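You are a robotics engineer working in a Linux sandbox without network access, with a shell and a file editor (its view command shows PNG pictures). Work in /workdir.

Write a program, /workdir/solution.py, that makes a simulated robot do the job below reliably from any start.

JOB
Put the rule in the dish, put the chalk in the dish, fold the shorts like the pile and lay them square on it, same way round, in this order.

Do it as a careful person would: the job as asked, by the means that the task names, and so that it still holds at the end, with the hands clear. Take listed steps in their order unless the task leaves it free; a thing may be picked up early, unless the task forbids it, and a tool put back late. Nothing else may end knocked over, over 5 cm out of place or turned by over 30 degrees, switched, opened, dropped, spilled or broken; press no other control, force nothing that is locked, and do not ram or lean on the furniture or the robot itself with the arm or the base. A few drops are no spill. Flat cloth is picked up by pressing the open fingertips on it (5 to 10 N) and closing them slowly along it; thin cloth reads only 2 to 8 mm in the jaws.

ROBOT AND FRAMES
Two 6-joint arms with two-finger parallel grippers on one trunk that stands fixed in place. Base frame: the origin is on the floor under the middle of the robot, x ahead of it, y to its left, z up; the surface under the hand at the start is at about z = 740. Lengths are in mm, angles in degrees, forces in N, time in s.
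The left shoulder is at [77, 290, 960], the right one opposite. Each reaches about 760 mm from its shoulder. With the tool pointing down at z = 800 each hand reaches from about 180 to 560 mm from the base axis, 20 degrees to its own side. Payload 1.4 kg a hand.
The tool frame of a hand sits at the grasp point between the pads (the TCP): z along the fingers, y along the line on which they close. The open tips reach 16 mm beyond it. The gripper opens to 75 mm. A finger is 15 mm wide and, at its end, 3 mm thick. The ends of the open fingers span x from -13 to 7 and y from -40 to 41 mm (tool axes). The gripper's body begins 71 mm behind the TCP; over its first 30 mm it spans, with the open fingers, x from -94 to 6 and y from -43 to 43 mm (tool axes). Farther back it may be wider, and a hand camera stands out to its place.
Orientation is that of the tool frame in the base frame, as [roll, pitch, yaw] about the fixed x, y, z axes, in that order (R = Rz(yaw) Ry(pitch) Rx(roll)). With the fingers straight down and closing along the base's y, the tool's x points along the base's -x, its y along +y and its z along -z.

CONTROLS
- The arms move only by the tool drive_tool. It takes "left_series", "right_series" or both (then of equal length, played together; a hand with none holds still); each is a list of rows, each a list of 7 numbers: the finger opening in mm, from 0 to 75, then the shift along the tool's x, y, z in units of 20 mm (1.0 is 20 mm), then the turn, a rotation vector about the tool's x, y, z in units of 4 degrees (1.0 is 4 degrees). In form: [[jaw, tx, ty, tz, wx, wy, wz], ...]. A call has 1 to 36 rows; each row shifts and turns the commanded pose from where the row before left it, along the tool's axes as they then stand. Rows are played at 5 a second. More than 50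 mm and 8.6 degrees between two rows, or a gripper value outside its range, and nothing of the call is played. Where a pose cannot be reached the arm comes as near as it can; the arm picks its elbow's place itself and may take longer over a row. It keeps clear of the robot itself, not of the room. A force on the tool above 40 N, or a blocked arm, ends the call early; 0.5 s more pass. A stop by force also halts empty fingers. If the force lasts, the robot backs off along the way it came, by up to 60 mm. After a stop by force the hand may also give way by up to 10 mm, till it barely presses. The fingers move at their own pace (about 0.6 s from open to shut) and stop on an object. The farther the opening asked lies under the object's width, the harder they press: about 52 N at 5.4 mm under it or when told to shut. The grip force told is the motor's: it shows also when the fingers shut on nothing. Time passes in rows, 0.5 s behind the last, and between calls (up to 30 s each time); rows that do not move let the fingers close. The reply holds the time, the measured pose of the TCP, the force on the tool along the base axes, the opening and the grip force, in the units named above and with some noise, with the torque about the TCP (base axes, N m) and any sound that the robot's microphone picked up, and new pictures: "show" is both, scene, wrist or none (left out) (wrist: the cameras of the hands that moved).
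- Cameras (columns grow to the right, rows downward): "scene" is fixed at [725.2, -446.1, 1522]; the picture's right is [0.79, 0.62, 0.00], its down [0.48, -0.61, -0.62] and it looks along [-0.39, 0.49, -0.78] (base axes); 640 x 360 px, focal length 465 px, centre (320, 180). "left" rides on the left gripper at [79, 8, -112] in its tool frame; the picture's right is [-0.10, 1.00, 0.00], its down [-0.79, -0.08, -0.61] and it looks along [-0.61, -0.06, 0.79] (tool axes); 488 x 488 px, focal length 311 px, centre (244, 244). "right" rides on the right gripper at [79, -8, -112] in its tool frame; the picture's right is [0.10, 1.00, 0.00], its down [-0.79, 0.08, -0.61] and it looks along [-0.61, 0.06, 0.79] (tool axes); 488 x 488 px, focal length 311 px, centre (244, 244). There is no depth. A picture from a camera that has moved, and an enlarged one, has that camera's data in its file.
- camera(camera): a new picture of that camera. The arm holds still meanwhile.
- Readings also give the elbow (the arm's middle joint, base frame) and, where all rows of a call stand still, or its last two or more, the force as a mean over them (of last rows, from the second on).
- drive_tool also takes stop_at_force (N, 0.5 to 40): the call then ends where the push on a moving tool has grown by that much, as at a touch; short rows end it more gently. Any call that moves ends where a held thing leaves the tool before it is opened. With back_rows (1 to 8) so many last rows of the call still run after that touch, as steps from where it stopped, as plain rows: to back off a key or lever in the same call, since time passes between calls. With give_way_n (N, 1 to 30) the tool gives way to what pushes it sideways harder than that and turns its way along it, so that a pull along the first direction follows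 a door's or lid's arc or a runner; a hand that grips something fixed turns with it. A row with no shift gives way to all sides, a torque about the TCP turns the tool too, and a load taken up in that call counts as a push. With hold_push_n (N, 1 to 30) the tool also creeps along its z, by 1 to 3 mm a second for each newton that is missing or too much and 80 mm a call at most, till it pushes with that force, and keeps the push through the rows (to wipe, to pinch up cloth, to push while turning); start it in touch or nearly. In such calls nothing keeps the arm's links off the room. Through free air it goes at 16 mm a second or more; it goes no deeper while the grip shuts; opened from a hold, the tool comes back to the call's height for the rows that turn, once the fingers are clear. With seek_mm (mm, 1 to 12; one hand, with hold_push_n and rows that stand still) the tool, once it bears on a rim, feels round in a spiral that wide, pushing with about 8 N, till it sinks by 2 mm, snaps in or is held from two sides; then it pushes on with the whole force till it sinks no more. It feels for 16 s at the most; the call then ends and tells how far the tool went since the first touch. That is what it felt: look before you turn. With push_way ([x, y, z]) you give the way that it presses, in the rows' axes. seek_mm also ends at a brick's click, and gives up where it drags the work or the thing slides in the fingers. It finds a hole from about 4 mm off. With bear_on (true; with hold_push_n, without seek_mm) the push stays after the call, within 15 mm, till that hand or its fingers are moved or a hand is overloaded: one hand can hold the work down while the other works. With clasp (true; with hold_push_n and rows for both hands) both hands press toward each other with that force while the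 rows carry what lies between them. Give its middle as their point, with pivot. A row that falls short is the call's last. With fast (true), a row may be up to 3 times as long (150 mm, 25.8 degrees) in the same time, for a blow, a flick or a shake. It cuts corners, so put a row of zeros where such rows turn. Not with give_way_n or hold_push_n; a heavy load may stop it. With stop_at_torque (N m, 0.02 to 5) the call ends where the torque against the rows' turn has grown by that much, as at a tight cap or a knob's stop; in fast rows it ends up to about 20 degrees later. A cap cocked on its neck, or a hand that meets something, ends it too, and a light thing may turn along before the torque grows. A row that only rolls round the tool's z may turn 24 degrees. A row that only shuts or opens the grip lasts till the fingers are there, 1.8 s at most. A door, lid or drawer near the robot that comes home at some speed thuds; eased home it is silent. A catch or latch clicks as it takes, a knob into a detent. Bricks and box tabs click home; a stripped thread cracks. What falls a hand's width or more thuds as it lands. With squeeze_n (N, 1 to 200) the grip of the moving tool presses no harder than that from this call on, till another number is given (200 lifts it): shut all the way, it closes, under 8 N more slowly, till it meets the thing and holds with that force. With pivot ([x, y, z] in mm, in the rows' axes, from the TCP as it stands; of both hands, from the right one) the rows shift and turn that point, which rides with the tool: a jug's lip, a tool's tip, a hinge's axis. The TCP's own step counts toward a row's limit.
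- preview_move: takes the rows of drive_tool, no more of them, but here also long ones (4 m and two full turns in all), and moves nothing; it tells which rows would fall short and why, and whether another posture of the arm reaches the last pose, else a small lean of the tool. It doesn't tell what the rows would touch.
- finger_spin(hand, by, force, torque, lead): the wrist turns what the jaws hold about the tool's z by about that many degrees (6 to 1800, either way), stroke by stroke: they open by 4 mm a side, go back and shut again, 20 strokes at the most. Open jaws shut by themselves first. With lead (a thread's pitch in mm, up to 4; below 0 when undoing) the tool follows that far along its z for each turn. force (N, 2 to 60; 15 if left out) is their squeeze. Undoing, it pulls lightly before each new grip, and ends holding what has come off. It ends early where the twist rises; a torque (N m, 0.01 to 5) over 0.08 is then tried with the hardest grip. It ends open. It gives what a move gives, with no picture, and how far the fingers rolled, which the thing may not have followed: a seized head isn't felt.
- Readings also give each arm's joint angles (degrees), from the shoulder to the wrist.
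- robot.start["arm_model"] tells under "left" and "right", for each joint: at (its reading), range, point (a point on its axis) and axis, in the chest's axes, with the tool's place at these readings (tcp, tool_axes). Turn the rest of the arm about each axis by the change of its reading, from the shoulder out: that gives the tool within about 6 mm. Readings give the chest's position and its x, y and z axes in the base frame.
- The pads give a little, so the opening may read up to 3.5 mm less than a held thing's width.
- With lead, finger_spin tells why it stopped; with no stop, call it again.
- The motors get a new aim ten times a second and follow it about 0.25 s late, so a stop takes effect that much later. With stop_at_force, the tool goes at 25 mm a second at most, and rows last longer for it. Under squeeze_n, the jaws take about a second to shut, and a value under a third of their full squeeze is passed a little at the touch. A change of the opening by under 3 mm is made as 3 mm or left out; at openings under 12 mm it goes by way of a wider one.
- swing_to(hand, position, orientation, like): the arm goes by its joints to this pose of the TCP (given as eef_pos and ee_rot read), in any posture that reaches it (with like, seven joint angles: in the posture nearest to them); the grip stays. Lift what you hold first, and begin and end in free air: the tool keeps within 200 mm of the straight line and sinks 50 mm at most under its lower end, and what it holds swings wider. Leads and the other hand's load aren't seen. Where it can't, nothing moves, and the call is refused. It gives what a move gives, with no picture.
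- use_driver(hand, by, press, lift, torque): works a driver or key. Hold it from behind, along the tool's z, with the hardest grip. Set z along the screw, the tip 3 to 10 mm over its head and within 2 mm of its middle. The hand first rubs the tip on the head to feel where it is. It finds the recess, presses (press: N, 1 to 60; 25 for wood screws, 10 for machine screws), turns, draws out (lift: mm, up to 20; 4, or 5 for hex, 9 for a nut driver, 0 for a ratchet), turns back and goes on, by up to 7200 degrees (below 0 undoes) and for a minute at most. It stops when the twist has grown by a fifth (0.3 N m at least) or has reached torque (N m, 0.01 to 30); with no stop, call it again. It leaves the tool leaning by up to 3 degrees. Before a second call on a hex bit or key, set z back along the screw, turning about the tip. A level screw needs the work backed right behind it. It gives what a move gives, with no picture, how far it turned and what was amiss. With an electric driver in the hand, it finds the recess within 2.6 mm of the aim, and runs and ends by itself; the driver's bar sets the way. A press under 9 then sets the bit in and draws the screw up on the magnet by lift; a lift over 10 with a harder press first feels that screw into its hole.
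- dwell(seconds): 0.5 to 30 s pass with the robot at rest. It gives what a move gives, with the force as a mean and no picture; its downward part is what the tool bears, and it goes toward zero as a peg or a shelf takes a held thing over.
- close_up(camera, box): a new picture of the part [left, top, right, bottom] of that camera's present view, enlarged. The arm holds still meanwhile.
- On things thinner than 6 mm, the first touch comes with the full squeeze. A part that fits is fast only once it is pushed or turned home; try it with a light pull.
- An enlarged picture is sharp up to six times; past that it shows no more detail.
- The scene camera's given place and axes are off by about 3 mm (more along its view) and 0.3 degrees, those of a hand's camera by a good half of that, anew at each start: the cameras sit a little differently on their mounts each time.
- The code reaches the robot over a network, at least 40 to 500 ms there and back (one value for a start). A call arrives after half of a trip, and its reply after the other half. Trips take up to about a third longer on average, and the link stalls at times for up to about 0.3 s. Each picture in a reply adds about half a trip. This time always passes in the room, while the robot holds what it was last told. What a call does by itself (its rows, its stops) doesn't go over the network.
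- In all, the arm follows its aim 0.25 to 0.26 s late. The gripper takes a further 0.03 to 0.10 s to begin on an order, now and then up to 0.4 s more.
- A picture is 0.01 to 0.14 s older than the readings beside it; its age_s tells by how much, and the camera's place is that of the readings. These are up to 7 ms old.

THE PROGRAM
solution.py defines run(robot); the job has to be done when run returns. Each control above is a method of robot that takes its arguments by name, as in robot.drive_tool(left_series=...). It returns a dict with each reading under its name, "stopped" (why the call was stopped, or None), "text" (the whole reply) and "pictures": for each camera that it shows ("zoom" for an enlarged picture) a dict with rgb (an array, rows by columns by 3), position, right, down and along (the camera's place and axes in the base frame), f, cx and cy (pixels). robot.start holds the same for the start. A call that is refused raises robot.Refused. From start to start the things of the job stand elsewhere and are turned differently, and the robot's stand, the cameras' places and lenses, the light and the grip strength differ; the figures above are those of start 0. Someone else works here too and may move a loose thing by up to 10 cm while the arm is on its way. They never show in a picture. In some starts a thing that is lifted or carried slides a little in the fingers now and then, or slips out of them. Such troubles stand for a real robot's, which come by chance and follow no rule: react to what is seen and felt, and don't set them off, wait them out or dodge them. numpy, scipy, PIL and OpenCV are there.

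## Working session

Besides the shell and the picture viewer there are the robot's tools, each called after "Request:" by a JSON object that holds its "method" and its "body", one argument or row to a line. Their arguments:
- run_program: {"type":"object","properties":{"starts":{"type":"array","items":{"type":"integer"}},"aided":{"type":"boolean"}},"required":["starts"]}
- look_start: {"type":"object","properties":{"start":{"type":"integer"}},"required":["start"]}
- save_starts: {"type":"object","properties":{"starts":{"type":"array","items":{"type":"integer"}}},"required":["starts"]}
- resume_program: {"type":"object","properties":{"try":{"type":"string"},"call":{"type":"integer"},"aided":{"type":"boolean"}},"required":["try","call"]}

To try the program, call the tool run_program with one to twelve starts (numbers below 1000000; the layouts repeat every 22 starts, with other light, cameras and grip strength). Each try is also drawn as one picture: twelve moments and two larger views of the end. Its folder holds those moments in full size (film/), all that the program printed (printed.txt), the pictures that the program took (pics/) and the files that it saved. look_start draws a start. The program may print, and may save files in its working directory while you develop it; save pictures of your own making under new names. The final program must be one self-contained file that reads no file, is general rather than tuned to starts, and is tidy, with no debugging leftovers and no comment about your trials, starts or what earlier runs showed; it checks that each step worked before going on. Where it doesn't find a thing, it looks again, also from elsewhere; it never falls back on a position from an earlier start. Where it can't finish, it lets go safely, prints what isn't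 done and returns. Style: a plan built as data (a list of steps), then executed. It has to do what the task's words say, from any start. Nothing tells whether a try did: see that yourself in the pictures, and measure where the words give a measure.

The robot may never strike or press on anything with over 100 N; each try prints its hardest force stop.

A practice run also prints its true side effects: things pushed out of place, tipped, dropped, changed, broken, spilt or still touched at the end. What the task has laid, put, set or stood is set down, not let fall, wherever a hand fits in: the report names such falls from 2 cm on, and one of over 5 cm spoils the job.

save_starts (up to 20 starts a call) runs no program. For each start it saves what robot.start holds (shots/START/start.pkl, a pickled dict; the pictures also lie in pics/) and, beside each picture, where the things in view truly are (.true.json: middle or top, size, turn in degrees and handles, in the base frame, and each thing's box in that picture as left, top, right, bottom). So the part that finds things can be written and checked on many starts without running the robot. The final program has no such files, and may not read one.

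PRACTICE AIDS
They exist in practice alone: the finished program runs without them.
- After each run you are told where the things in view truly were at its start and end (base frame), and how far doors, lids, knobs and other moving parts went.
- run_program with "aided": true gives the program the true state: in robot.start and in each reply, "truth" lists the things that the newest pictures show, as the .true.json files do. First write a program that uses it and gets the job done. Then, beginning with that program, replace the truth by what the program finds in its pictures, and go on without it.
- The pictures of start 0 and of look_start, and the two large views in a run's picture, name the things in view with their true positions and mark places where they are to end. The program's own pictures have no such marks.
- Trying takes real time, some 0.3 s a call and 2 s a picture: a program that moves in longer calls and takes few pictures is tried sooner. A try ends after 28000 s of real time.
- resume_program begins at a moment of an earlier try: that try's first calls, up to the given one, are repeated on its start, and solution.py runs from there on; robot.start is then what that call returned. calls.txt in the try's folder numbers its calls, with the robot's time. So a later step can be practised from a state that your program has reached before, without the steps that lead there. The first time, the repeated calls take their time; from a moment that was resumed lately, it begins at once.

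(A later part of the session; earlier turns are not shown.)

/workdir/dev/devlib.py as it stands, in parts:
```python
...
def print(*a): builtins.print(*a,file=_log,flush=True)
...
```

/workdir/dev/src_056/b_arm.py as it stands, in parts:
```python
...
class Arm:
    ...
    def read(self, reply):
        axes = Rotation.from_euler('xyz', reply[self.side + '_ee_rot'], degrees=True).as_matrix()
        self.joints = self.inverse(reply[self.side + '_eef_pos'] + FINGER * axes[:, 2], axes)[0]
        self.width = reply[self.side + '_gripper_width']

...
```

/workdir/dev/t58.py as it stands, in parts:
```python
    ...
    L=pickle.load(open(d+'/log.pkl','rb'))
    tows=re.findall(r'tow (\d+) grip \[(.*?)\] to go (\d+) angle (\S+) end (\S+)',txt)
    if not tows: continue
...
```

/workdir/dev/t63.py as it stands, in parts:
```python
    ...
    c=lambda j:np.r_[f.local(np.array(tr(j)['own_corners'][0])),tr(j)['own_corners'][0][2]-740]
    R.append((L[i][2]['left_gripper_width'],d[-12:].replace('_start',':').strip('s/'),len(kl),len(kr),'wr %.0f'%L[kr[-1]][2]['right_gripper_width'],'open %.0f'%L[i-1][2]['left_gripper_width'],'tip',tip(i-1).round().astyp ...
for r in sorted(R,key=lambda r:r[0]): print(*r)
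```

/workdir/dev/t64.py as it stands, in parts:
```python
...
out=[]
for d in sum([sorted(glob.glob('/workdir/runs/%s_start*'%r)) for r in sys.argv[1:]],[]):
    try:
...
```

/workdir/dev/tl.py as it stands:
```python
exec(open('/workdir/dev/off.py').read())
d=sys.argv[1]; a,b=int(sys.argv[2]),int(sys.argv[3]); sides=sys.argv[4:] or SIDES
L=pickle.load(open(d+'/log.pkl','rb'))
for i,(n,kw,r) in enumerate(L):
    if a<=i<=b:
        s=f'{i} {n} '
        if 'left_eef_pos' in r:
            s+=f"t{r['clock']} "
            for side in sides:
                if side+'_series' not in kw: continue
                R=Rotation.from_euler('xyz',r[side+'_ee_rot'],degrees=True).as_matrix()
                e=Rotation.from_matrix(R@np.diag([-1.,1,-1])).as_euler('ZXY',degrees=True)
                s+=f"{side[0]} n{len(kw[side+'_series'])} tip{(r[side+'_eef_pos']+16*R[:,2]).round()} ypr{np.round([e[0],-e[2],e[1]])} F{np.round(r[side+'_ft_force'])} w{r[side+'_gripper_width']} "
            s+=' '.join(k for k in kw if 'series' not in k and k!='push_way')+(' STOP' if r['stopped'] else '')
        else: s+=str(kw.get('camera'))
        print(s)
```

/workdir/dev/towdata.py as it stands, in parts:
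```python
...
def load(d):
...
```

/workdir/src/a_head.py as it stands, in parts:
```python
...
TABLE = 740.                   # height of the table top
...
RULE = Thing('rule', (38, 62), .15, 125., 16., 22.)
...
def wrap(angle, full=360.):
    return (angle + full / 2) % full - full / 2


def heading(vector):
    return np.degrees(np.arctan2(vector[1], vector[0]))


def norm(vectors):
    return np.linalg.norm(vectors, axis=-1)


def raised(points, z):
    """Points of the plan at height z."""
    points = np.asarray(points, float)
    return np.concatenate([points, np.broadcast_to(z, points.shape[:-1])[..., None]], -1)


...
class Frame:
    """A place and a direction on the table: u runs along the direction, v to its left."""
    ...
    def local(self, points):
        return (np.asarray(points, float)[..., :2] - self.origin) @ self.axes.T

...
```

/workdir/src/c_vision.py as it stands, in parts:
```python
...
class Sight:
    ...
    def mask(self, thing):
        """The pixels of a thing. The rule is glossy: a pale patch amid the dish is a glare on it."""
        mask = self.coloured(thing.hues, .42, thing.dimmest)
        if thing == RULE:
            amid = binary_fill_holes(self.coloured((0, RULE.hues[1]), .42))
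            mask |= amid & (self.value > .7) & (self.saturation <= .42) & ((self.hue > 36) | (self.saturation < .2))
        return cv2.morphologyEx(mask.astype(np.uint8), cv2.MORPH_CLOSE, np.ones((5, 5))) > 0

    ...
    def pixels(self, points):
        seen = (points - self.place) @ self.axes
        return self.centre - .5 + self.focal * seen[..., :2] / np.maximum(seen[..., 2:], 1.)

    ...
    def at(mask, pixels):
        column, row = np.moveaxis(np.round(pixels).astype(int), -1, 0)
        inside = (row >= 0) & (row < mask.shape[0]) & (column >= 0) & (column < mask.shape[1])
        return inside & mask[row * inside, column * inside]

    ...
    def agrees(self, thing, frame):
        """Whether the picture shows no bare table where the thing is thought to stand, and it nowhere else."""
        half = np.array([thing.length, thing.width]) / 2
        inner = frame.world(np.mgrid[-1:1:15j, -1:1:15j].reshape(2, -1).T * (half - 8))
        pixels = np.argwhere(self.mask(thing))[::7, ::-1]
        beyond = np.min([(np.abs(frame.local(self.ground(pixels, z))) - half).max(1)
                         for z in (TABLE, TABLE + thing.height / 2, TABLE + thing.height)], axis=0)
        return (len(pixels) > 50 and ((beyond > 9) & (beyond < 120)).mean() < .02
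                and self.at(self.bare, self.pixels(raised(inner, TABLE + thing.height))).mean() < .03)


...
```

View /workdir/view/s.png

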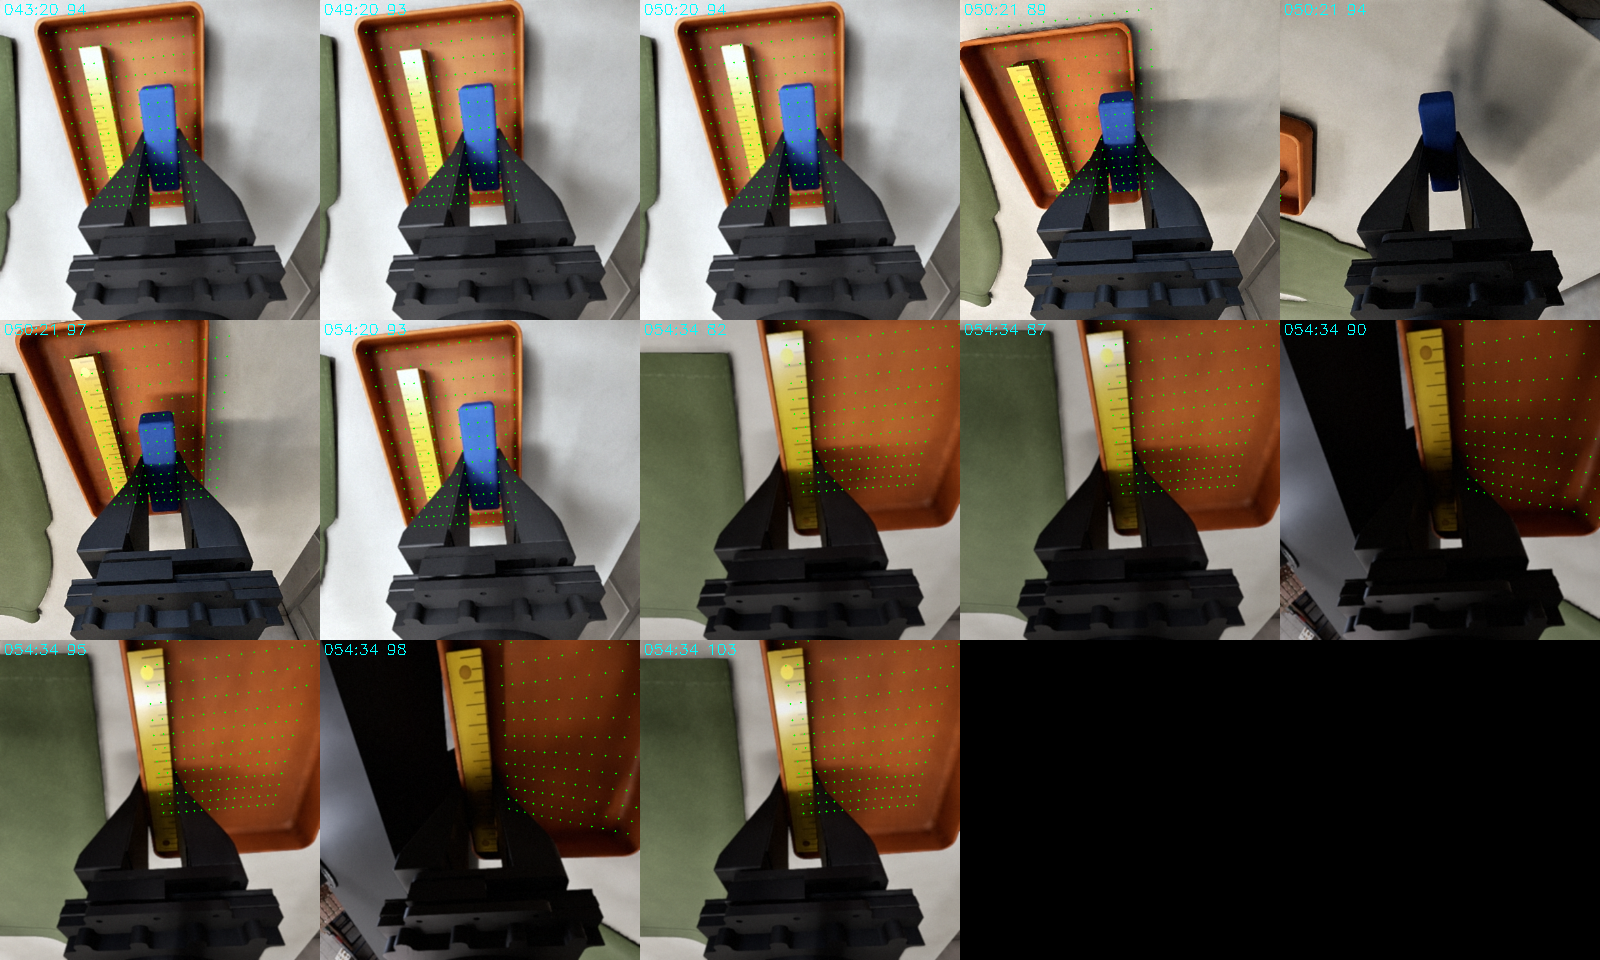

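```bash
cd /workdir && python3 dev/tl.py runs/054_start34 49 112 | cut -c1-150; grep -A3 "put_in_dish" runs/05[456]_start{34,12,56}/my.txt 2>/dev/null| grep checkp; python3 - <<'E'
import pickle,numpy as np
rows=pickle.load(open('/tmp/rows.pkl','rb'))
for r in rows:
    if r[0] in('054:34','055:34') and r[5] is not None: print(r[:4],r[5].round(),round(r[6]),r[8])
E
```

```text
49 drive_tool t95.0 l n1 tip[301. 302. 999.] ypr[-1. 16.  2.] F[ 1. -0.  0.] w74.9 
50 drive_tool t97.5 l n8 tip[250. 131. 926.] ypr[ 36. -18. -10.] F[-0. -0.  2.] w74.9 
51 camera left
52 camera scene
53 drive_tool t101.8 l n12 tip[498. 152. 868.] ypr[-38.   4.   2.] F[2. 1. 0.] w74.9 
54 drive_tool t103.6 l n5 tip[500. 154. 790.] ypr[-38.   4.   2.] F[-2. -0.  2.] w74.9 
55 camera left
56 drive_tool t105.5 l n4 tip[492. 157. 770.] ypr[-38.   3.   2.] F[ 7. -2. -2.] w44.1 
57 drive_tool t107.3 l n3 tip[493. 156. 751.] ypr[-38.   3.   2.] F[-4.  2.  2.] w44.1 stop_at_force
58 drive_tool t110.6 l n7 tip[495. 157. 749.] ypr[-38.   4.   2.] F[-4.  1.  1.] w15.2 squeeze_n
59 drive_tool t112.0 l n3 tip[497. 155. 788.] ypr[-39.   4.   2.] F[ 1.  0. -2.] w15.2 
60 drive_tool t115.8 l n15 tip[262.  60. 796.] ypr[-2.  3. -2.] F[ 3. -3. -2.] w15.2 
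61 camera left
62 drive_tool t118.2 l n6 tip[264.  58. 767.] ypr[-2.  3. -2.] F[-0.  0.  2.] w15.2 
63 drive_tool t119.6 l n3 tip[264.  58. 762.] ypr[-2.  3. -2.] F[-1.  1.  2.] w15.2 hold_push_n
64 drive_tool t121.0 l n3 tip[264.  58. 759.] ypr[-2.  3. -2.] F[-1.  0.  3.] w15.2 hold_push_n
65 drive_tool t122.8 l n4 tip[264.  58. 758.] ypr[-2.  3. -2.] F[0. 0. 1.] w28.1 
66 drive_tool t124.6 l n5 tip[266.  56. 883.] ypr[-2.  4. -3.] F[ 0. -0. -1.] w28.1 
67 drive_tool t126.8 l n7 tip[255. 124. 922.] ypr[ 37. -18. -10.] F[ 3. -1.  0.] w74.9 
68 camera left
69 camera scene
70 drive_tool t129.9 l n7 tip[284.  62. 867.] ypr[-0.  1. -2.] F[-3.  3.  0.] w74.9 
71 drive_tool t131.7 l n5 tip[286.  61. 785.] ypr[-0.  1. -2.] F[-1.  0.  2.] w74.9 
72 camera left
73 drive_tool t133.6 l n3 tip[279.  53. 862.] ypr[-2.  2. -3.] F[-0.  0. -2.] w74.9 
74 drive_tool t135.3 l n5 tip[274.  56. 783.] ypr[-2.  1. -2.] F[0. 1. 2.] w74.9 
75 camera left
76 drive_tool t137.4 l n4 tip[276.  53. 769.] ypr[-1.  1. -3.] F[-2.  0.  4.] w44.1 
77 drive_tool t139.0 l n4 tip[276.  54. 769.] ypr[-1.  1. -3.] F[ 2. -5.  3.] w44.1 
78 drive_tool t140.8 l n3 tip[277.  57. 746.] ypr[-1.  1. -2.] F[-0.  0.  2.] w44.1 stop_at_force
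79 drive_tool t147.7 l n7 tip[278.  57. 745.] ypr[-1.  1. -2.] F[ 1. -2.  2.] w18.3 squeeze_n
80 drive_tool t149.1 l n3 tip[282.  55. 787.] ypr[-1.  2. -3.] F[-0. -0. -2.] w18.3 
81 drive_tool t150.5 l n3 tip[269.  60. 792.] ypr[-2.  2. -2.] F[ 4. -2. -3.] w18.3 
82 camera left
83 drive_tool t151.8 l n1 tip[281.  56. 790.] ypr[-1.  2. -3.] F[-3.  2. -1.] w18.3 
84 drive_tool t157.9 r n26 tip[ 306. -153. 1047.] ypr[128.  14. -26.] F[3. 1. 2.] w74.9 
85 camera right
86 camera scene
87 camera left
88 drive_tool t165.1 r n26 tip[ 277. -605.  988.] ypr[-50.  16.  -2.] F[-2.  3. -3.] w74.9 
89 drive_tool t169.1 l n16 tip[185. 169. 788.] ypr[-87.  -3. -27.] F[ 3. -3.  5.] w18.7 
90 camera left
91 drive_tool t173.1 l n14 tip[280.  57. 791.] ypr[-3.  1. -2.] F[-1.  3.  1.] w18.3 
92 drive_tool t177.8 r n19 tip[ 234.  -85. 1027.] ypr[79. 25. 13.] F[1. 1. 1.] w74.9 
93 camera right
94 camera scene
95 camera left
96 drive_tool t183.6 r n19 tip[ 274. -606.  985.] ypr[-51.  16.  -2.] F[-4.  4. -2.] w74.9 
97 drive_tool t187.6 l n16 tip[185. 171. 788.] ypr[-86.  -4. -27.] F[ 1. -0.  4.] w18.7 
98 camera left
99 drive_tool t191.5 l n14 tip[277.  58. 791.] ypr[-3.  1. -2.] F[-1.  2. -1.] w18.3 
100 drive_tool t196.1 r n19 tip[ 231.  -84. 1028.] ypr[78. 25. 12.] F[3. 2. 2.] w74.9 
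101 camera right
102 camera scene
103 camera left
104 drive_tool t201.9 r n19 tip[ 277. -607.  987.] ypr[-51.  16.  -2.] F[-2.  2. -1.] w74.9 
105 drive_tool t203.3 l n3 tip[279.  56. 787.] ypr[-2.  2. -2.] F[-1.  2. -0.] w18.3 hold_push_n
106 drive_tool t205.0 l n4 tip[279.  56. 787.] ypr[-2.  2. -2.] F[-2.  2.  1.] w28.5 
107 drive_tool t206.9 l n5 tip[282.  55. 914.] ypr[-2.  2. -2.] F[ 0. -1. -2.] w28.5 
108 drive_tool t209.2 l n7 tip[238. 177. 919.] ypr[ 38. -18.   5.] F[ 3. -2. -1.] w74.9 
109 camera left
110 camera scene
111 drive_tool t210.9 l n1 tip[237. 176. 920.] ypr[ 38. -19.   4.] F[ 4. -1. -0.] w74.9 
112 drive_tool t212.4 l n3 tip[247. 153. 924.] ypr[ 47. -19.  -9.] F[ 2. -1.  2.] w74.9 
runs/054_start34/my.txt:== checkpoint put_in_dish call 111 clock 210.9 real 172
runs/054_start34/my.txt:== checkpoint put_in_dish call 132 clock 244.0 real 202
runs/055_start34/my.txt:== checkpoint put_in_dish call 76 clock 141.6 real 149
runs/055_start34/my.txt:== checkpoint put_in_dish call 103 clock 185.2 real 195
runs/054_start12/my.txt:== checkpoint put_in_dish call 75 clock 115.8 real 87
runs/054_start12/my.txt:== checkpoint put_in_dish call 108 clock 152.4 real 118
runs/056_start12/my.txt:== checkpoint put_in_dish call 72 clock 119.2 real 93
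runs/056_start12/my.txt:== checkpoint put_in_dish call 101 clock 158.9 real 120
runs/055_start56/my.txt:== checkpoint put_in_dish call 74 clock 144.6 real 162
runs/055_start56/my.txt:== checkpoint put_in_dish call 101 clock 192.8 real 214
runs/056_start56/my.txt:== checkpoint put_in_dish call 74 clock 144.3 real 96
runs/056_start56/my.txt:== checkpoint put_in_dish call 103 clock 196.3 real 143
('054:34', 51, 'left', 'dish') [-13.  -2.   0.] 1076 257.0
('054:34', 52, 'scene', 'rule') [-5. -4. -0.] 1517 494.0
('054:34', 52, 'scene', 'chalk') [-8.  0. -1.] 1517 501.0
('054:34', 55, 'left', 'rule') [-11.  -6.   1.] 915 494.0
('054:34', 68, 'left', 'rule') [-11.  -3.  -0.] 1072 272.0
('054:34', 68, 'left', 'dish') [-13.  -1.   0.] 1072 257.0
('054:34', 69, 'scene', 'rule') [3. 6. 1.] 1517 272.0
('054:34', 69, 'scene', 'chalk') [-8. -0. -0.] 1517 501.0
('054:34', 72, 'left', 'rule') [-8. -1.  0.] 916 272.0
('054:34', 75, 'left', 'rule') [-11.  -1.  -0.] 914 272.0
('054:34', 109, 'left', 'rule') [-12.  -4.   0.] 1073 275.0
('054:34', 109, 'left', 'dish') [-12.  -0.   0.] 1073 261.0
('054:34', 110, 'scene', 'chalk') [-8.  0. -1.] 1517 501.0
('054:34', 113, 'left', 'rule') [-10.  -3.   0.] 1073 275.0
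('054:34', 113, 'left', 'chalk') [-6. -0.  0.] 1073 501.0
('054:34', 113, 'left', 'dish') [-11.   0.   1.] 1073 261.0
('054:34', 114, 'scene', 'chalk') [-8. -0. -0.] 1517 501.0
('054:34', 117, 'left', 'chalk') [-12.   2.   1.] 907 501.0
('054:34', 130, 'left', 'rule') [-11.  -3.   0.] 1071 275.0
('054:34', 130, 'left', 'chalk') [-11.   0.   0.] 1071 275.0
('054:34', 130, 'left', 'dish') [-12.   0.   0.] 1071 261.0
('054:34', 131, 'scene', 'chalk') [-2.  4. -1.] 1517 275.0
('054:34', 299, 'left', 'rule') [-12.  -5.  -0.] 1057 275.0
('054:34', 299, 'left', 'chalk') [-12.  -1.   0.] 1057 275.0
('054:34', 299, 'left', 'dish') [-13.  -1.   0.] 1057 261.0
('054:34', 300, 'scene', 'chalk') [-2.  4. -1.] 1517 275.0
('055:34', 51, 'left', 'dish') [-13.  -2.   0.] 1086 257.0
('055:34', 53, 'left', 'rule') [-8. -6.  1.] 1076 494.0
('055:34', 56, 'left', 'rule') [-10.  -8.   0.] 927 494.0
('055:34', 71, 'left', 'rule') [-12.  -4.  -0.] 1070 271.0
('055:34', 71, 'left', 'dish') [-14.  -1.   0.] 1070 257.0
('055:34', 73, 'left', 'rule') [-13.   0.  -1.] 1074 271.0
('055:34', 73, 'left', 'dish') [-14.   1.  -0.] 1074 257.0
('055:34', 75, 'left', 'rule') [-13.   3.   0.] 1011 271.0
('055:34', 75, 'left', 'dish') [-13.   0.   0.] 1011 257.0
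('055:34', 78, 'left', 'rule') [-9. -1. -0.] 1072 271.0
('055:34', 78, 'left', 'chalk') [-7. -1.  0.] 1072 501.0
('055:34', 78, 'left', 'dish') [-10.  -1.   0.] 1072 257.0
('055:34', 80, 'left', 'rule') [-14.  -1.  -0.] 1074 271.0
('055:34', 80, 'left', 'chalk') [-14.   1.  -1.] 1074 501.0
('055:34', 80, 'left', 'dish') [-15.   1.  -0.] 1074 257.0
('055:34', 82, 'left', 'rule') [-13.   2.   0.] 1010 271.0
('055:34', 82, 'left', 'dish') [-13.   1.   0.] 1010 257.0
('055:34', 85, 'left', 'chalk') [-10.   1.   2.] 900 501.0
('055:34', 98, 'left', 'rule') [-12.  -3.  -0.] 1072 271.0
('055:34', 98, 'left', 'chalk') [-12.  -0.  -0.] 1072 278.0
('055:34', 98, 'left', 'dish') [-13.  -1.   0.] 1072 257.0
('055:34', 100, 'left', 'rule') [-12.   1.  -0.] 1075 271.0
('055:34', 100, 'left', 'chalk') [-13.   3.  -1.] 1075 278.0
('055:34', 100, 'left', 'dish') [-14.   2.   0.] 1075 257.0
('055:34', 102, 'left', 'rule') [-13.   3.   0.] 1013 271.0
('055:34', 102, 'left', 'chalk') [-12.   3.  -0.] 1013 278.0
('055:34', 102, 'left', 'dish') [-13.   0.   0.] 1013 257.0
('055:34', 292, 'left', 'rule') [-12.  -4.  -0.] 1084 271.0
('055:34', 292, 'left', 'chalk') [-12.  -2.  -0.] 1084 278.0
('055:34', 292, 'left', 'dish') [-13.  -1.   0.] 1084 257.0
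('055:34', 294, 'left', 'rule') [-13.   1.  -0.] 1085 271.0
('055:34', 294, 'left', 'chalk') [-13.   2.  -1.] 1085 278.0
('055:34', 294, 'left', 'dish') [-14.   2.  -0.] 1085 257.0
('055:34', 296, 'left', 'rule') [-12.   1.  -0.] 1091 271.0
('055:34', 296, 'left', 'chalk') [-11.   2.  -0.] 1091 278.0
('055:34', 296, 'left', 'dish') [-12.  -1.  -0.] 1091 257.0
```

```bash
cd /workdir && python3 - <<'E'
p='src/c_vision.py'; s=open(p).read()
s=s.replace("""                and self.at(self.bare, self.pixels(raised(inner, TABLE + thing.height))).mean() < .03)""","""                and self.at(self.bare & ~self.mask(RULE), self.pixels(raised(inner, TABLE + thing.height))).mean() < .03)""")
open(p,'w').write(s)
E
cat dev/t57.py; cat dev/t61.py; for s in 12 48 58 55 43; do python3 dev/t57.py 056:$s; done
```

```text
exec(open('/workdir/dev/off.py').read())
import re
for d in sys.argv[1:]:
    d='/workdir/runs/'+d.replace(':','_start'); txt=open(d+'/my.txt').read(); L=pickle.load(open(d+'/log.pkl','rb'))
    a=int(re.search(r'checkpoint locate_folded call (\d+)',txt)[1]); b=int(re.search(r'checkpoint lay_on_pile call (\d+)',txt)[1])
    f=np.array(re.search(r'LAID.* pile F\((.*?)\)',txt)[1].split(),float); f=Frame(f[:2],f[2]); print(d[-12:],f.origin,f.angle)
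    tows={int(m[0])+1:m[1:] for m in re.findall(r'tow (\d+) grip .* to go (\d+) angle (\S+) end (\S+)',txt)}
    last=None
    for i in range(a,b):
        n,kw,r=L[i]
        if 'right_series' not in kw: continue
        t=[x for x in r.get('truth',[]) if x['name']=='work shorts']
        if not t: continue
        P=f.local(np.array(t[0]['own_corners']+[t[0]['neck']])); tip,aim=r['true_tips']['right']; g=f.local(tip)
        pull=heading(g-last) if last is not None else 0; last=g
        diag=heading(g-P[4])
        print(i,'tip',g.round().astype(int),int(tip[2]-740),'lag',(f.local(aim)-g).round().astype(int),'R',int(norm(tip[:2]-[77,-290])),'neck',P[4].round().astype(int),'len %d diag %.1f waist %.1f pull %.0f sway %.0f'%(norm(g-P[4]),diag+136,heading(P[4]-P[2])-90,pull+136,pull-diag-8.5),'hem',P[1].round().astype(int),'plan',tows.get(i) and round(float(tows[i][1])-f.angle,1))
exec(open('/workdir/dev/off.py').read())
import inspect,re
T=pickle.load(open('/workdir/dev/tows.pkl','rb'))[24:]
W=wrap
def truth(d,v0,th):
    L,skew,sat,climb,c0,c1,satp,L2=198.95,7.89,.98,-6.22,-143.76,-65.33,.46,177.09
    s=np.sin(np.radians(W(heading(d)-th-skew))); q=sat if s<0 else satp
    return th+np.degrees(norm(d)*s/(1+q*s*s)/np.interp(v0,[-130,-30],[L2,L]))+np.interp(v0+d[1],[c0,c1],[climb,0])-np.interp(v0,[c0,c1],[climb,0])
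def planner(L,skew,sat,climb,c,latew,later,clear=-45):
  def plan_tow(start, angle, grip, goal, base):
    corners = np.array([[0, 0], [-280, 0], [-280, -290], [0, -200]])
    progress = np.linspace(goal.local(start)[1], grip[1], 31)
    cl = np.diff(np.interp(progress, c, [climb, 0]))
    late = np.interp(progress[1:], later, [1, 0])
    def tow(choice):
        length, sways = choice[0] / 30, np.interp(np.linspace(0, 4, 30), range(5), choice[1:])
        s=np.sin(np.radians(sways))
        turns = cl + np.degrees(length * s/(1+sat*s*s) / L)
        pulls = np.radians(angle + np.cumsum(turns) - turns / 2 + heading(grip) + skew + sways)
        points = start + length * np.cumsum(np.c_[np.cos(pulls), np.sin(pulls)], axis=0)
        return points, angle + np.cumsum(turns), sways
    def faults(choice):
        points, angles, sways = tow(choice)
        misses = Frame(points[-1], angles[-1]).world(corners - grip) - goal.world(corners)
        u, v = goal.local(points).T
        foul = np.maximum(clear - u, 0) * np.interp(v, [-70, -30, 10, 50], [0, 1, 1, 0])
        return np.r_[misses.ravel(), foul / 4, np.maximum(norm(points - base) - TOW_REACH, 0) / 2,
                     choice[1:] / 14, np.diff(choice[1:]) / 20, late * sways * np.sqrt(choice[0]) / latew]
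    first = np.r_[norm(goal.world(grip) - start) + 1, np.zeros(5)]
    return tow(least_squares(faults, first, bounds=([0] + [-55] * 5, [2000] + [55] * 5), x_scale=10.).x)[:2]
  return plan_tow
def loop(t,plan,aim):
    f=Frame(*t['pile']); S=t['S']; goal=f.moved(*aim); tip=f.world(S[0,:2]); th=heading(S[0,:2]-S[0,3:5]); grip=t['grip']; est=th-heading(grip)+f.angle; log=[]
    for _ in range(20):
        points,angles=plan(tip,W(est),grip,goal,np.array([77.,-290]))
        pace=norm(points[1]-points[0]); last=pace*30<70; end=(30 if last else int(min(70/pace,15)))-1
        for p in points[:end+1]:
            d=f.local(p)-f.local(tip); log.append([*f.local(p),W(heading(d)-th-8),norm(p-[77,-290])]); th=truth(d,f.local(tip)[1],th); tip=p
        if last: break
        est=angles[end]; true=W(th-heading(grip)+f.angle); neck=Frame(tip,est).world(-grip)
        k=np.interp(norm(neck-f.origin),[110,111,350],[0,.2,.8]); est+=k*W(true-est)
    log=np.array(log); cross=log[np.abs(log[:,1]+10).argmin(),0]
    return W(th-heading(grip))-aim[2],*(f.local(tip)-Frame(aim[:2],aim[2]).world(grip)),log[log[:,1]<0,2].min(),log[-20:,2].mean(),cross,log[:,3].max()
if __name__=='__main__':
  names=['054_start12','055_start34','055_start56','055_start48','055_start45','055_start47','055_start50','055_start52','055_start62','055_start61','054_start19']
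  for args,aim in (((238,8.5,0,-8,[-165,-65],70,[-230,-170]),(5,-17,-3)),((195,8,.8,-6.2,[-145,-65],70,[-230,-170]),(0,-10,-1.5)),((195,8,.8,-6.2,[-145,-65],140,[-230,-170]),(0,-10,-1.5)),((195,8,.8,-6.2,[-145,-65],70,[-230,-170],-75),(0,-10,-1.5))):
    R=np.array([loop(t,planner(*args),aim) for t in T if t['name'] in names]); print(args); print([t['name'][-2:] for t in T if t['name'] in names]); print(R.T)
/056_start12 [ 603.3 -707.1] -17.0
220 tip [-196  324] 26 lag [-9  1] R 436 neck [-103  651] len 340 diag 30.2 waist 32.1 pull 136 sway 97 hem [-16 360] plan 26.2
224 tip [-147  289] 23 lag [-8  1] R 479 neck [-125  628] len 339 diag 42.3 waist 44.3 pull 101 sway 50 hem [ 22 361] plan 38.2
228 tip [-96 264] 23 lag [-8  1] R 529 neck [-142  601] len 339 diag 53.7 waist 55.8 pull 110 sway 48 hem [ 54 368] plan 49.8
232 tip [-26 232] 22 lag [-8  1] R 599 neck [-145  550] len 338 diag 66.6 waist 68.6 pull 112 sway 37 hem [ 98 366] plan 63.5
236 tip [  6 182] 25 lag [-1 -4] R 633 neck [-101  503] len 337 diag 64.3 waist 66.4 pull 78 sway 5 hem [135 309] plan 66.6
240 tip [ 26 131] 48 lag [-5 -3] R 661 neck [-46 453] len 329 diag 58.6 waist 60.2 pull 68 sway 1 hem [172 231] plan 62.8
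244 tip [26 70] 67 lag [ 0 -6] R 674 neck [ 12 393] len 323 diag 48.5 waist 49.5 pull 46 sway -11 hem [185 131] plan 54.0
248 tip [11 20] 76 lag [-1 -5] R 674 neck [ 49 338] len 320 diag 39.2 waist 40.2 pull 29 sway -19 hem [176  47] plan 43.2
252 tip [-15 -35] 81 lag [-5  0] R 671 neck [ 72 272] len 319 diag 30.2 waist 31.3 pull 21 sway -18 hem [151 -35] plan 32.5
256 tip [-53 -83] 79 lag [-4  0] R 659 neck [ 72 214] len 321 diag 23.0 waist 24.8 pull 7 sway -24 hem [ 111 -102] plan 24.0
260 tip [-107 -113] 78 lag [-3 -9] R 629 neck [ 67 168] len 330 diag 14.1 waist 15.4 pull -15 sway -38 hem [  66 -141] plan 10.6
264 tip [-157 -142] 69 lag [-4 -9] R 606 neck [ 49 123] len 335 diag 8.0 waist 6.3 pull -14 sway -30 hem [  25 -181] plan 1.9
268 tip [-200 -181] 66 lag [-7 -5] R 601 neck [14 79] len 336 diag 6.5 waist 6.3 pull -1 sway -16 hem [ -18 -226] plan -2.4
269 tip [-220 -209] 60 lag [-7 -3] R 607 neck [-2 46] len 335 diag 5.3 waist 8.9 pull 9 sway -4 hem [ -36 -255] plan -2.7
270 tip [-237 -245] 58 lag [-13  -1] R 625 neck [-23  19] len 340 diag 7.0 waist 9.4 pull 22 sway 6 hem [ -55 -290] plan -2.0
271 tip [-240 -245] 55 lag [-10  -2] R 622 neck [-23  18] len 341 diag 6.4 waist 8.8 pull 305 sway 290 hem [ -58 -291] plan None
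272 tip [-247 -244] 51 lag [-3 -3] R 618 neck [-22  14] len 341 diag 5.0 waist 7.5 pull 308 sway 294 hem [ -65 -294] plan None
273 tip [-249 -245] 54 lag [-1 -1] R 617 neck [-22  11] len 342 diag 4.5 waist 6.8 pull -8 sway -21 hem [ -68 -296] plan None
274 tip [-251 -249] 61 lag [1 3] R 619 neck [-22  11] len 345 diag 4.7 waist 6.8 pull 23 sway 9 hem [ -68 -296] plan None
275 tip [-283 -239] 180 lag [ 1 10] R 592 neck [-22  11] len 360 diag -0.2 waist 6.8 pull 299 sway 290 hem [ -68 -296] plan None
276 tip [-349    0] 241 lag [-1  5] R 368 neck [-22  11] len 327 diag -42.1 waist 6.8 pull 242 sway 275 hem [ -68 -296] plan None
/056_start48 [ 581.3 -642.2] -5.0
210 tip [-106  296] 24 lag [-4  3] R 427 neck [ 34 599] len 333 diag 21.4 waist 22.9 pull 136 sway 106 hem [ 79 289] plan 15.5
214 tip [-61 237] 23 lag [-5  3] R 476 neck [ -7 567] len 334 diag 36.6 waist 38.1 pull 83 sway 38 hem [120 280] plan 30.2
218 tip [-20 182] 23 lag [-8  4] R 527 neck [-32 516] len 334 diag 48.1 waist 50.0 pull 83 sway 26 hem [150 259] plan 43.0
222 tip [  4 126] 46 lag [-7  6] R 566 neck [-41 452] len 329 diag 53.8 waist 55.6 pull 69 sway 7 hem [164 207] plan 49.9
226 tip [ 8 65] 72 lag [ 2 -4] R 592 neck [-28 384] len 321 diag 52.4 waist 53.8 pull 50 sway -11 hem [168 127] plan 50.3
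230 tip [ 2 12] 82 lag [ 3 -4] R 610 neck [ -7 327] len 314 diag 47.5 waist 49.3 pull 39 sway -17 hem [164  49] plan 47.6
234 tip [-15 -44] 87 lag [ 1 -3] R 625 neck [ 18 266] len 311 diag 39.9 waist 41.9 pull 29 sway -19 hem [146 -35] plan 40.9
238 tip [-47 -93] 81 lag [ 1 -5] R 629 neck [ 36 217] len 320 diag 31.0 waist 32.8 pull 13 sway -27 hem [119 -98] plan 31.0
242 tip [ -93 -138] 75 lag [ 0 -4] R 626 neck [ 49 159] len 329 diag 20.5 waist 21.5 pull 1 sway -28 hem [  81 -155] plan 19.4
246 tip [-152 -165] 66 lag [-2 -4] R 606 neck [51 99] len 333 diag 8.5 waist 5.0 pull -19 sway -36 hem [  25 -211] plan 6.6
247 tip [-202 -190] 59 lag [-2 -7] R 596 neck [16 64] len 334 diag 5.3 waist 5.0 pull -18 sway -32 hem [ -23 -245] plan 0.0
248 tip [-244 -239] 53 lag [-3 -1] R 617 neck [-25  18] len 338 diag 5.5 waist 7.9 pull 5 sway -9 hem [ -63 -294] plan -1.8
249 tip [-245 -239] 53 lag [-3 -1] R 617 neck [-25  19] len 338 diag 5.6 waist 7.8 pull 274 sway 260 hem [ -63 -294] plan None
250 tip [-246 -240] 57 lag [-2  0] R 618 neck [-26  17] len 338 diag 5.5 waist 7.5 pull 9 sway -5 hem [ -65 -297] plan None
251 tip [-248 -242] 59 lag [0 1] R 618 neck [-26  17] len 340 diag 5.4 waist 7.5 pull -14 sway -28 hem [ -65 -297] plan None
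252 tip [-296 -231] 161 lag [0 5] R 588 neck [-26  17] len 366 diag -1.4 waist 7.5 pull 303 sway 296 hem [ -65 -296] plan None
253 tip [-309   13] 236 lag [-5  2] R 369 neck [-26  17] len 282 diag -43.2 waist 7.5 pull 229 sway 264 hem [ -65 -296] plan None
/056_start58 [ 600.3 -678.2] -5.0
223 tip [-139  327] 24 lag [-3  3] R 416 neck [ 20 617] len 330 diag 17.4 waist 17.7 pull 136 sway 110 hem [ 36 309] plan 14.5
227 tip [-106  285] 25 lag [-3  2] R 452 neck [ -7 602] len 332 diag 28.6 waist 28.6 pull 84 sway 46 hem [ 69 301] plan 25.0
231 tip [-55 234] 23 lag [-3  1] R 511 neck [-36 569] len 335 diag 42.8 waist 42.6 pull 92 sway 40 hem [109 296] plan 38.8
235 tip [-13 184] 29 lag [-4  2] R 565 neck [-46 518] len 336 diag 51.7 waist 51.3 pull 86 sway 26 hem [139 269] plan 49.5
239 tip [  4 134] 54 lag [ 1 -1] R 596 neck [-31 458] len 326 diag 52.2 waist 51.3 pull 64 sway 3 hem [154 207] plan 52.4
243 tip [13 69] 84 lag [-3  0] R 629 neck [  2 370] len 300 diag 47.9 waist 47.1 pull 54 sway -3 hem [165  99] plan 49.6
247 tip [-7  8] 79 lag [ 4 -6] R 641 neck [ 30 315] len 309 diag 39.1 waist 38.5 pull 29 sway -19 hem [151  23] plan 41.3
251 tip [-37 -55] 86 lag [1 0] R 652 neck [ 48 241] len 308 diag 30.0 waist 30.0 pull 20 sway -18 hem [114 -69] plan 31.4
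255 tip [-79 -98] 78 lag [ 1 -8] R 648 neck [ 60 190] len 320 diag 20.3 waist 19.3 pull 2 sway -27 hem [  85 -112] plan 21.0
259 tip [-129 -137] 75 lag [-1 -1] R 640 neck [ 59 125] len 322 diag 10.3 waist 7.9 pull -7 sway -25 hem [  31 -175] plan 8.2
263 tip [-181 -172] 63 lag [-2 -4] R 635 neck [31 77] len 327 diag 5.6 waist 3.4 pull -10 sway -24 hem [  -9 -222] plan 2.9
264 tip [-212 -200] 57 lag [-4 -2] R 640 neck [10 40] len 326 diag 3.2 waist 5.0 pull -2 sway -14 hem [ -38 -253] plan -0.1
265 tip [-243 -227] 50 lag [-4 -7] R 648 neck [-13  14] len 333 diag 2.3 waist 3.1 pull -3 sway -14 hem [ -70 -283] plan -1.5
266 tip [-244 -227] 50 lag [-4 -7] R 648 neck [-13  14] len 334 diag 2.3 waist 3.1 pull 16 sway 6 hem [ -70 -283] plan None
267 tip [-245 -236] 58 lag [-2  2] R 655 neck [-20   7] len 331 diag 3.3 waist 4.4 pull 37 sway 26 hem [ -73 -291] plan None
268 tip [-247 -238] 58 lag [0 4] R 655 neck [-20   7] len 334 diag 3.2 waist 4.4 pull -7 sway -19 hem [ -73 -290] plan None
269 tip [-293 -223] 159 lag [0 9] R 621 neck [-20   7] len 357 diag -3.9 waist 4.4 pull 298 sway 294 hem [ -73 -290] plan None
270 tip [-333   42] 236 lag [-3  7] R 372 neck [-20   7] len 315 diag 309.7 waist 4.4 pull 235 sway -84 hem [ -73 -290] plan None
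/056_start55 [ 501.6 -643.7] 7.0
201 tip [-10 310] 19 lag [-3  2] R 379 neck [262 544] len 358 diag -3.4 waist -3.5 pull 136 sway 131 hem [166 241] plan -4.0
205 tip [-34 246] 22 lag [-4  3] R 377 neck [220 498] len 357 diag 0.7 waist 0.6 pull 26 sway 16 hem [147 189] plan 0.7
209 tip [-40 182] 24 lag [-5  5] R 403 neck [183 460] len 356 diag 7.2 waist 7.4 pull 41 sway 25 hem [146 144] plan 6.1
213 tip [-40 125] 45 lag [-3  4] R 438 neck [150 420] len 350 diag 13.3 waist 13.8 pull 47 sway 25 hem [146 100] plan 12.4
217 tip [-35  55] 77 lag [-5  7] R 489 neck [113 357] len 336 diag 19.9 waist 20.2 pull 50 sway 21 hem [140  35] plan 18.8
221 tip [-36 -19] 84 lag [-4  5] R 543 neck [ 83 291] len 331 diag 24.9 waist 25.6 pull 45 sway 12 hem [137 -28] plan 23.2
225 tip [-65 -78] 89 lag [-4  1] R 574 neck [ 79 225] len 335 diag 20.6 waist 21.5 pull 20 sway -9 hem [105 -98] plan 19.8
229 tip [-112 -107] 83 lag [-6 -6] R 575 neck [ 91 172] len 345 diag 10.0 waist 9.4 pull -12 sway -31 hem [  62 -141] plan 8.0
233 tip [-162 -138] 80 lag [-5 -5] R 582 neck [ 82 108] len 346 diag 1.2 waist -2.3 pull -13 sway -22 hem [  17 -192] plan -1.4
237 tip [-203 -180] 69 lag [-8 -7] R 608 neck [50 60] len 348 diag -0.5 waist -1.9 pull 2 sway -6 hem [ -22 -237] plan -3.3
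238 tip [-227 -217] 57 lag [-8 -2] R 638 neck [28 28] len 354 diag -0.0 waist -0.2 pull 13 sway 5 hem [ -44 -274] plan -2.9
239 tip [-244 -249] 46 lag [-18 -13] R 665 neck [16  4] len 362 diag 0.2 waist 0.3 pull 18 sway 9 hem [ -60 -300] plan -1.8
240 tip [-246 -252] 46 lag [-16 -11] R 667 neck [15  1] len 363 diag 0.1 waist 0.0 pull 1 sway -8 hem [ -61 -303] plan None
241 tip [-262 -267] 57 lag [0 5] R 679 neck [  0 -21] len 358 diag -0.8 waist -0.3 pull 0 sway -8 hem [ -81 -326] plan None
242 tip [-263 -264] 52 lag [1 2] R 676 neck [  0 -21] len 357 diag -1.3 waist -0.3 pull 249 sway 242 hem [ -83 -327] plan None
243 tip [-266 -266] 56 lag [4 3] R 678 neck [  0 -21] len 361 diag -1.4 waist -0.3 pull -13 sway -21 hem [ -82 -326] plan None
244 tip [-290 -233] 165 lag [5 8] R 641 neck [  0 -21] len 358 diag -7.9 waist -0.3 pull 261 sway 260 hem [ -82 -326] plan None
245 tip [-226   65] 241 lag [1 6] R 370 neck [  0 -21] len 241 diag 295.0 waist -0.3 pull 214 sway -90 hem [ -82 -326] plan None
/056_start43 [ 584.7 -617. ] 5.0
197 tip [-91 244] 25 lag [0 5] R 405 neck [126 512] len 345 diag 6.9 waist 5.8 pull 136 sway 121 hem [ 77 188] plan 2.4
201 tip [-70 182] 29 lag [-2  5] R 448 neck [ 89 488] len 345 diag 18.5 waist 17.3 pull 65 sway 38 hem [106 160] plan 13.9
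205 tip [-49 126] 52 lag [0 6] R 492 neck [ 57 448] len 338 diag 27.8 waist 26.5 pull 67 sway 31 hem [124 125] plan 23.9
209 tip [-29  59] 77 lag [-2  7] R 545 neck [ 29 382] len 328 diag 35.9 waist 34.4 pull 63 sway 18 hem [135  66] plan 32.1
213 tip [-34  -5] 87 lag [ 4 -3] R 580 neck [ 22 315] len 325 diag 36.1 waist 34.2 pull 42 sway -3 hem [127  -2] plan 34.3
217 tip [-53 -69] 88 lag [ 4 -3] R 610 neck [ 29 249] len 328 diag 31.6 waist 30.5 pull 29 sway -11 hem [105 -74] plan 30.6
221 tip [ -89 -117] 87 lag [ 3 -5] R 623 neck [ 51 185] len 333 diag 21.2 waist 19.0 pull 9 sway -20 hem [  72 -139] plan 20.4
225 tip [-139 -161] 72 lag [ 0 -4] R 629 neck [ 59 112] len 337 diag 10.0 waist 5.3 pull -3 sway -22 hem [  24 -203] plan 9.4
229 tip [-193 -191] 54 lag [ 0 -9] R 629 neck [44 55] len 342 diag 2.1 waist -0.2 pull -14 sway -25 hem [ -21 -255] plan 2.3
230 tip [-220 -216] 51 lag [ 0 -7] R 639 neck [31 25] len 347 diag -0.1 waist -1.5 pull -2 sway -10 hem [ -50 -285] plan 0.3
231 tip [-248 -244] 49 lag [-2 -7] R 655 neck [ 12 -11] len 349 diag -2.1 waist -2.9 pull 2 sway -5 hem [ -80 -320] plan -1.3
232 tip [-248 -245] 49 lag [-3 -6] R 656 neck [ 12 -11] len 349 diag -2.1 waist -2.9 pull 51 sway 45 hem [ -80 -320] plan None
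233 tip [-248 -252] 57 lag [-3  1] R 663 neck [  6 -15] len 347 diag -0.9 waist -1.5 pull 47 sway 39 hem [ -81 -325] plan None
234 tip [-253 -256] 58 lag [2 5] R 664 neck [  6 -14] len 354 diag -0.9 waist -1.5 pull -6 sway -14 hem [ -80 -325] plan None
235 tip [-297 -235] 156 lag [ 4 12] R 631 neck [  6 -15] len 374 diag -8.0 waist -1.5 pull 291 sway 291 hem [ -81 -325] plan None
236 tip [-314   36] 237 lag [2 8] R 372 neck [  6 -15] len 323 diag 307.0 waist -1.5 pull 229 sway -86 hem [ -81 -325] plan None
```

```bash
cd /workdir && cat > dev/t70.py <<'E'
exec(open('/workdir/dev/off.py').read())
import re
out=[]
for d in sum([sorted(glob.glob('/workdir/runs/%s_start*'%r)) for r in sys.argv[1:]],[]):
    txt=open(d+'/my.txt').read()
    m=re.search(r'LAID corners (\[\[.*?\]\]) own (\[\[.*?\]\]) z (\[.*?\]) top (\S+) \| seen (.*) pile est \[(.*?)\] (\S+) (\S+) pile F\((.*?)\)',txt)
    if not m: continue
    L=pickle.load(open(d+'/log.pkl','rb'))
    a=int(re.search(r'checkpoint locate_folded call (\d+)',txt)[1]); b=int(re.search(r'checkpoint lay_on_pile call (\d+)',txt)[1])
    f=np.array(m[9].split(),float); f=Frame(f[:2],f[2]); S=[]
    tows=re.findall(r'tow (\d+) grip \[(.*?)\] to go (\d+) angle (\S+) end (\S+)',txt)
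    for i in range(a,b):
        n,kw,r=L[i]
        if 'right_series' not in kw or r['right_gripper_width']>25: continue
        t=[x for x in r.get('truth',[]) if x['name']=='work shorts']
        if not t: continue
        P=f.local(np.array(t[0]['own_corners']+[t[0]['neck']])); tip,aim=r['true_tips']['right']
        S.append(np.r_[f.local(tip),tip[2]-740,P[4],P[2],P[1],P[0],f.local(aim)])
    C,O=np.array(eval(m[1])),np.array(eval(m[2]))
    out.append(dict(name=d.split('/')[-1].replace('_start',':'),S=np.array(S),C=C,O=O,pile=(f.origin,f.angle),est=np.r_[np.array(m[6].split(),float),float(m[7])],grip=np.array(tows[-1][1].split(),float),tows=[(float(t[2]),float(t[3]),float(t[4])) for t in tows]))
pickle.dump(out,open('/workdir/dev/tows2.pkl','wb'))
E
python3 dev/t70.py 049 050 054 055 056; cat > dev/t71.py <<'E'
exec(open('/workdir/dev/off.py').read())
T=pickle.load(open('/workdir/dev/tows2.pkl','rb'))
for t in T:
    S=t['S']; P=np.r_[t['C'],t['O']]; lo,hi=P.min(0),P.max(0); e=np.array([hi[0],-278-lo[0],hi[1],-317-lo[1]])
    diag=np.degrees(np.arctan2(*(S[:,:2]-S[:,3:5]).T[::-1]))+136; diag=wrap(diag); waist=np.degrees(np.arctan2(*(S[:,3:5]-S[:,5:7]).T[::-1]))-90
    ln=norm(S[:,:2]-S[:,3:5]); cu=np.interp(0,S[::-1,1],S[::-1,0]); ca=np.interp(0,S[::-1,1],waist[::-1])
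    t['row']=(t['name'],*S[0,3:5],waist.max(),cu,ca,*t['grip'],norm(t['grip']),ln[0],ln[-1],heading(t['grip'])+136,diag[0]-waist[0],*S[-1,:2],*t['est'],heading(t['O'][4]-t['O'][2])-90,(e[0]-e[1])/2,(e[2]-e[3])/2)
for r in sorted([t['row'] for t in T],key=lambda r:(r[0][:3],r[3])): print('%-7s neck0 %4.0f %4.0f peak %3.0f cross %4.0f %3.0f | grip %4.0f %4.0f len %3.0f true %3.0f %3.0f slant %4.1f true %4.1f | tip %4.0f %4.0f est %4.0f %4.0f %4.1f | ang %4.1f off %4.0f %4.0f'%r)
E
python3 dev/t71.py
```

```text
Traceback (most recent call last):
  File "/workdir/dev/t70.py", line 9, in <module>
    a=int(re.search(r'checkpoint locate_folded call (\d+)',txt)[1]); b=int(re.search(r'checkpoint lay_on_pile call (\d+)',txt)[1])
          ~~~~~~~~~~~~~~~~~~~~~~~~~~~~~~~~~~~~~~~~~~~~~~~~~~~~~^^^
TypeError: 'NoneType' object is not subscriptable
Traceback (most recent call last):
  File "/workdir/dev/t71.py", line 2, in <module>
    T=pickle.load(open('/workdir/dev/tows2.pkl','rb'))
                  ~~~~^^^^^^^^^^^^^^^^^^^^^^^^^^^^^^^
FileNotFoundError: [Errno 2] No such file or directory: '/workdir/dev/tows2.pkl'
```

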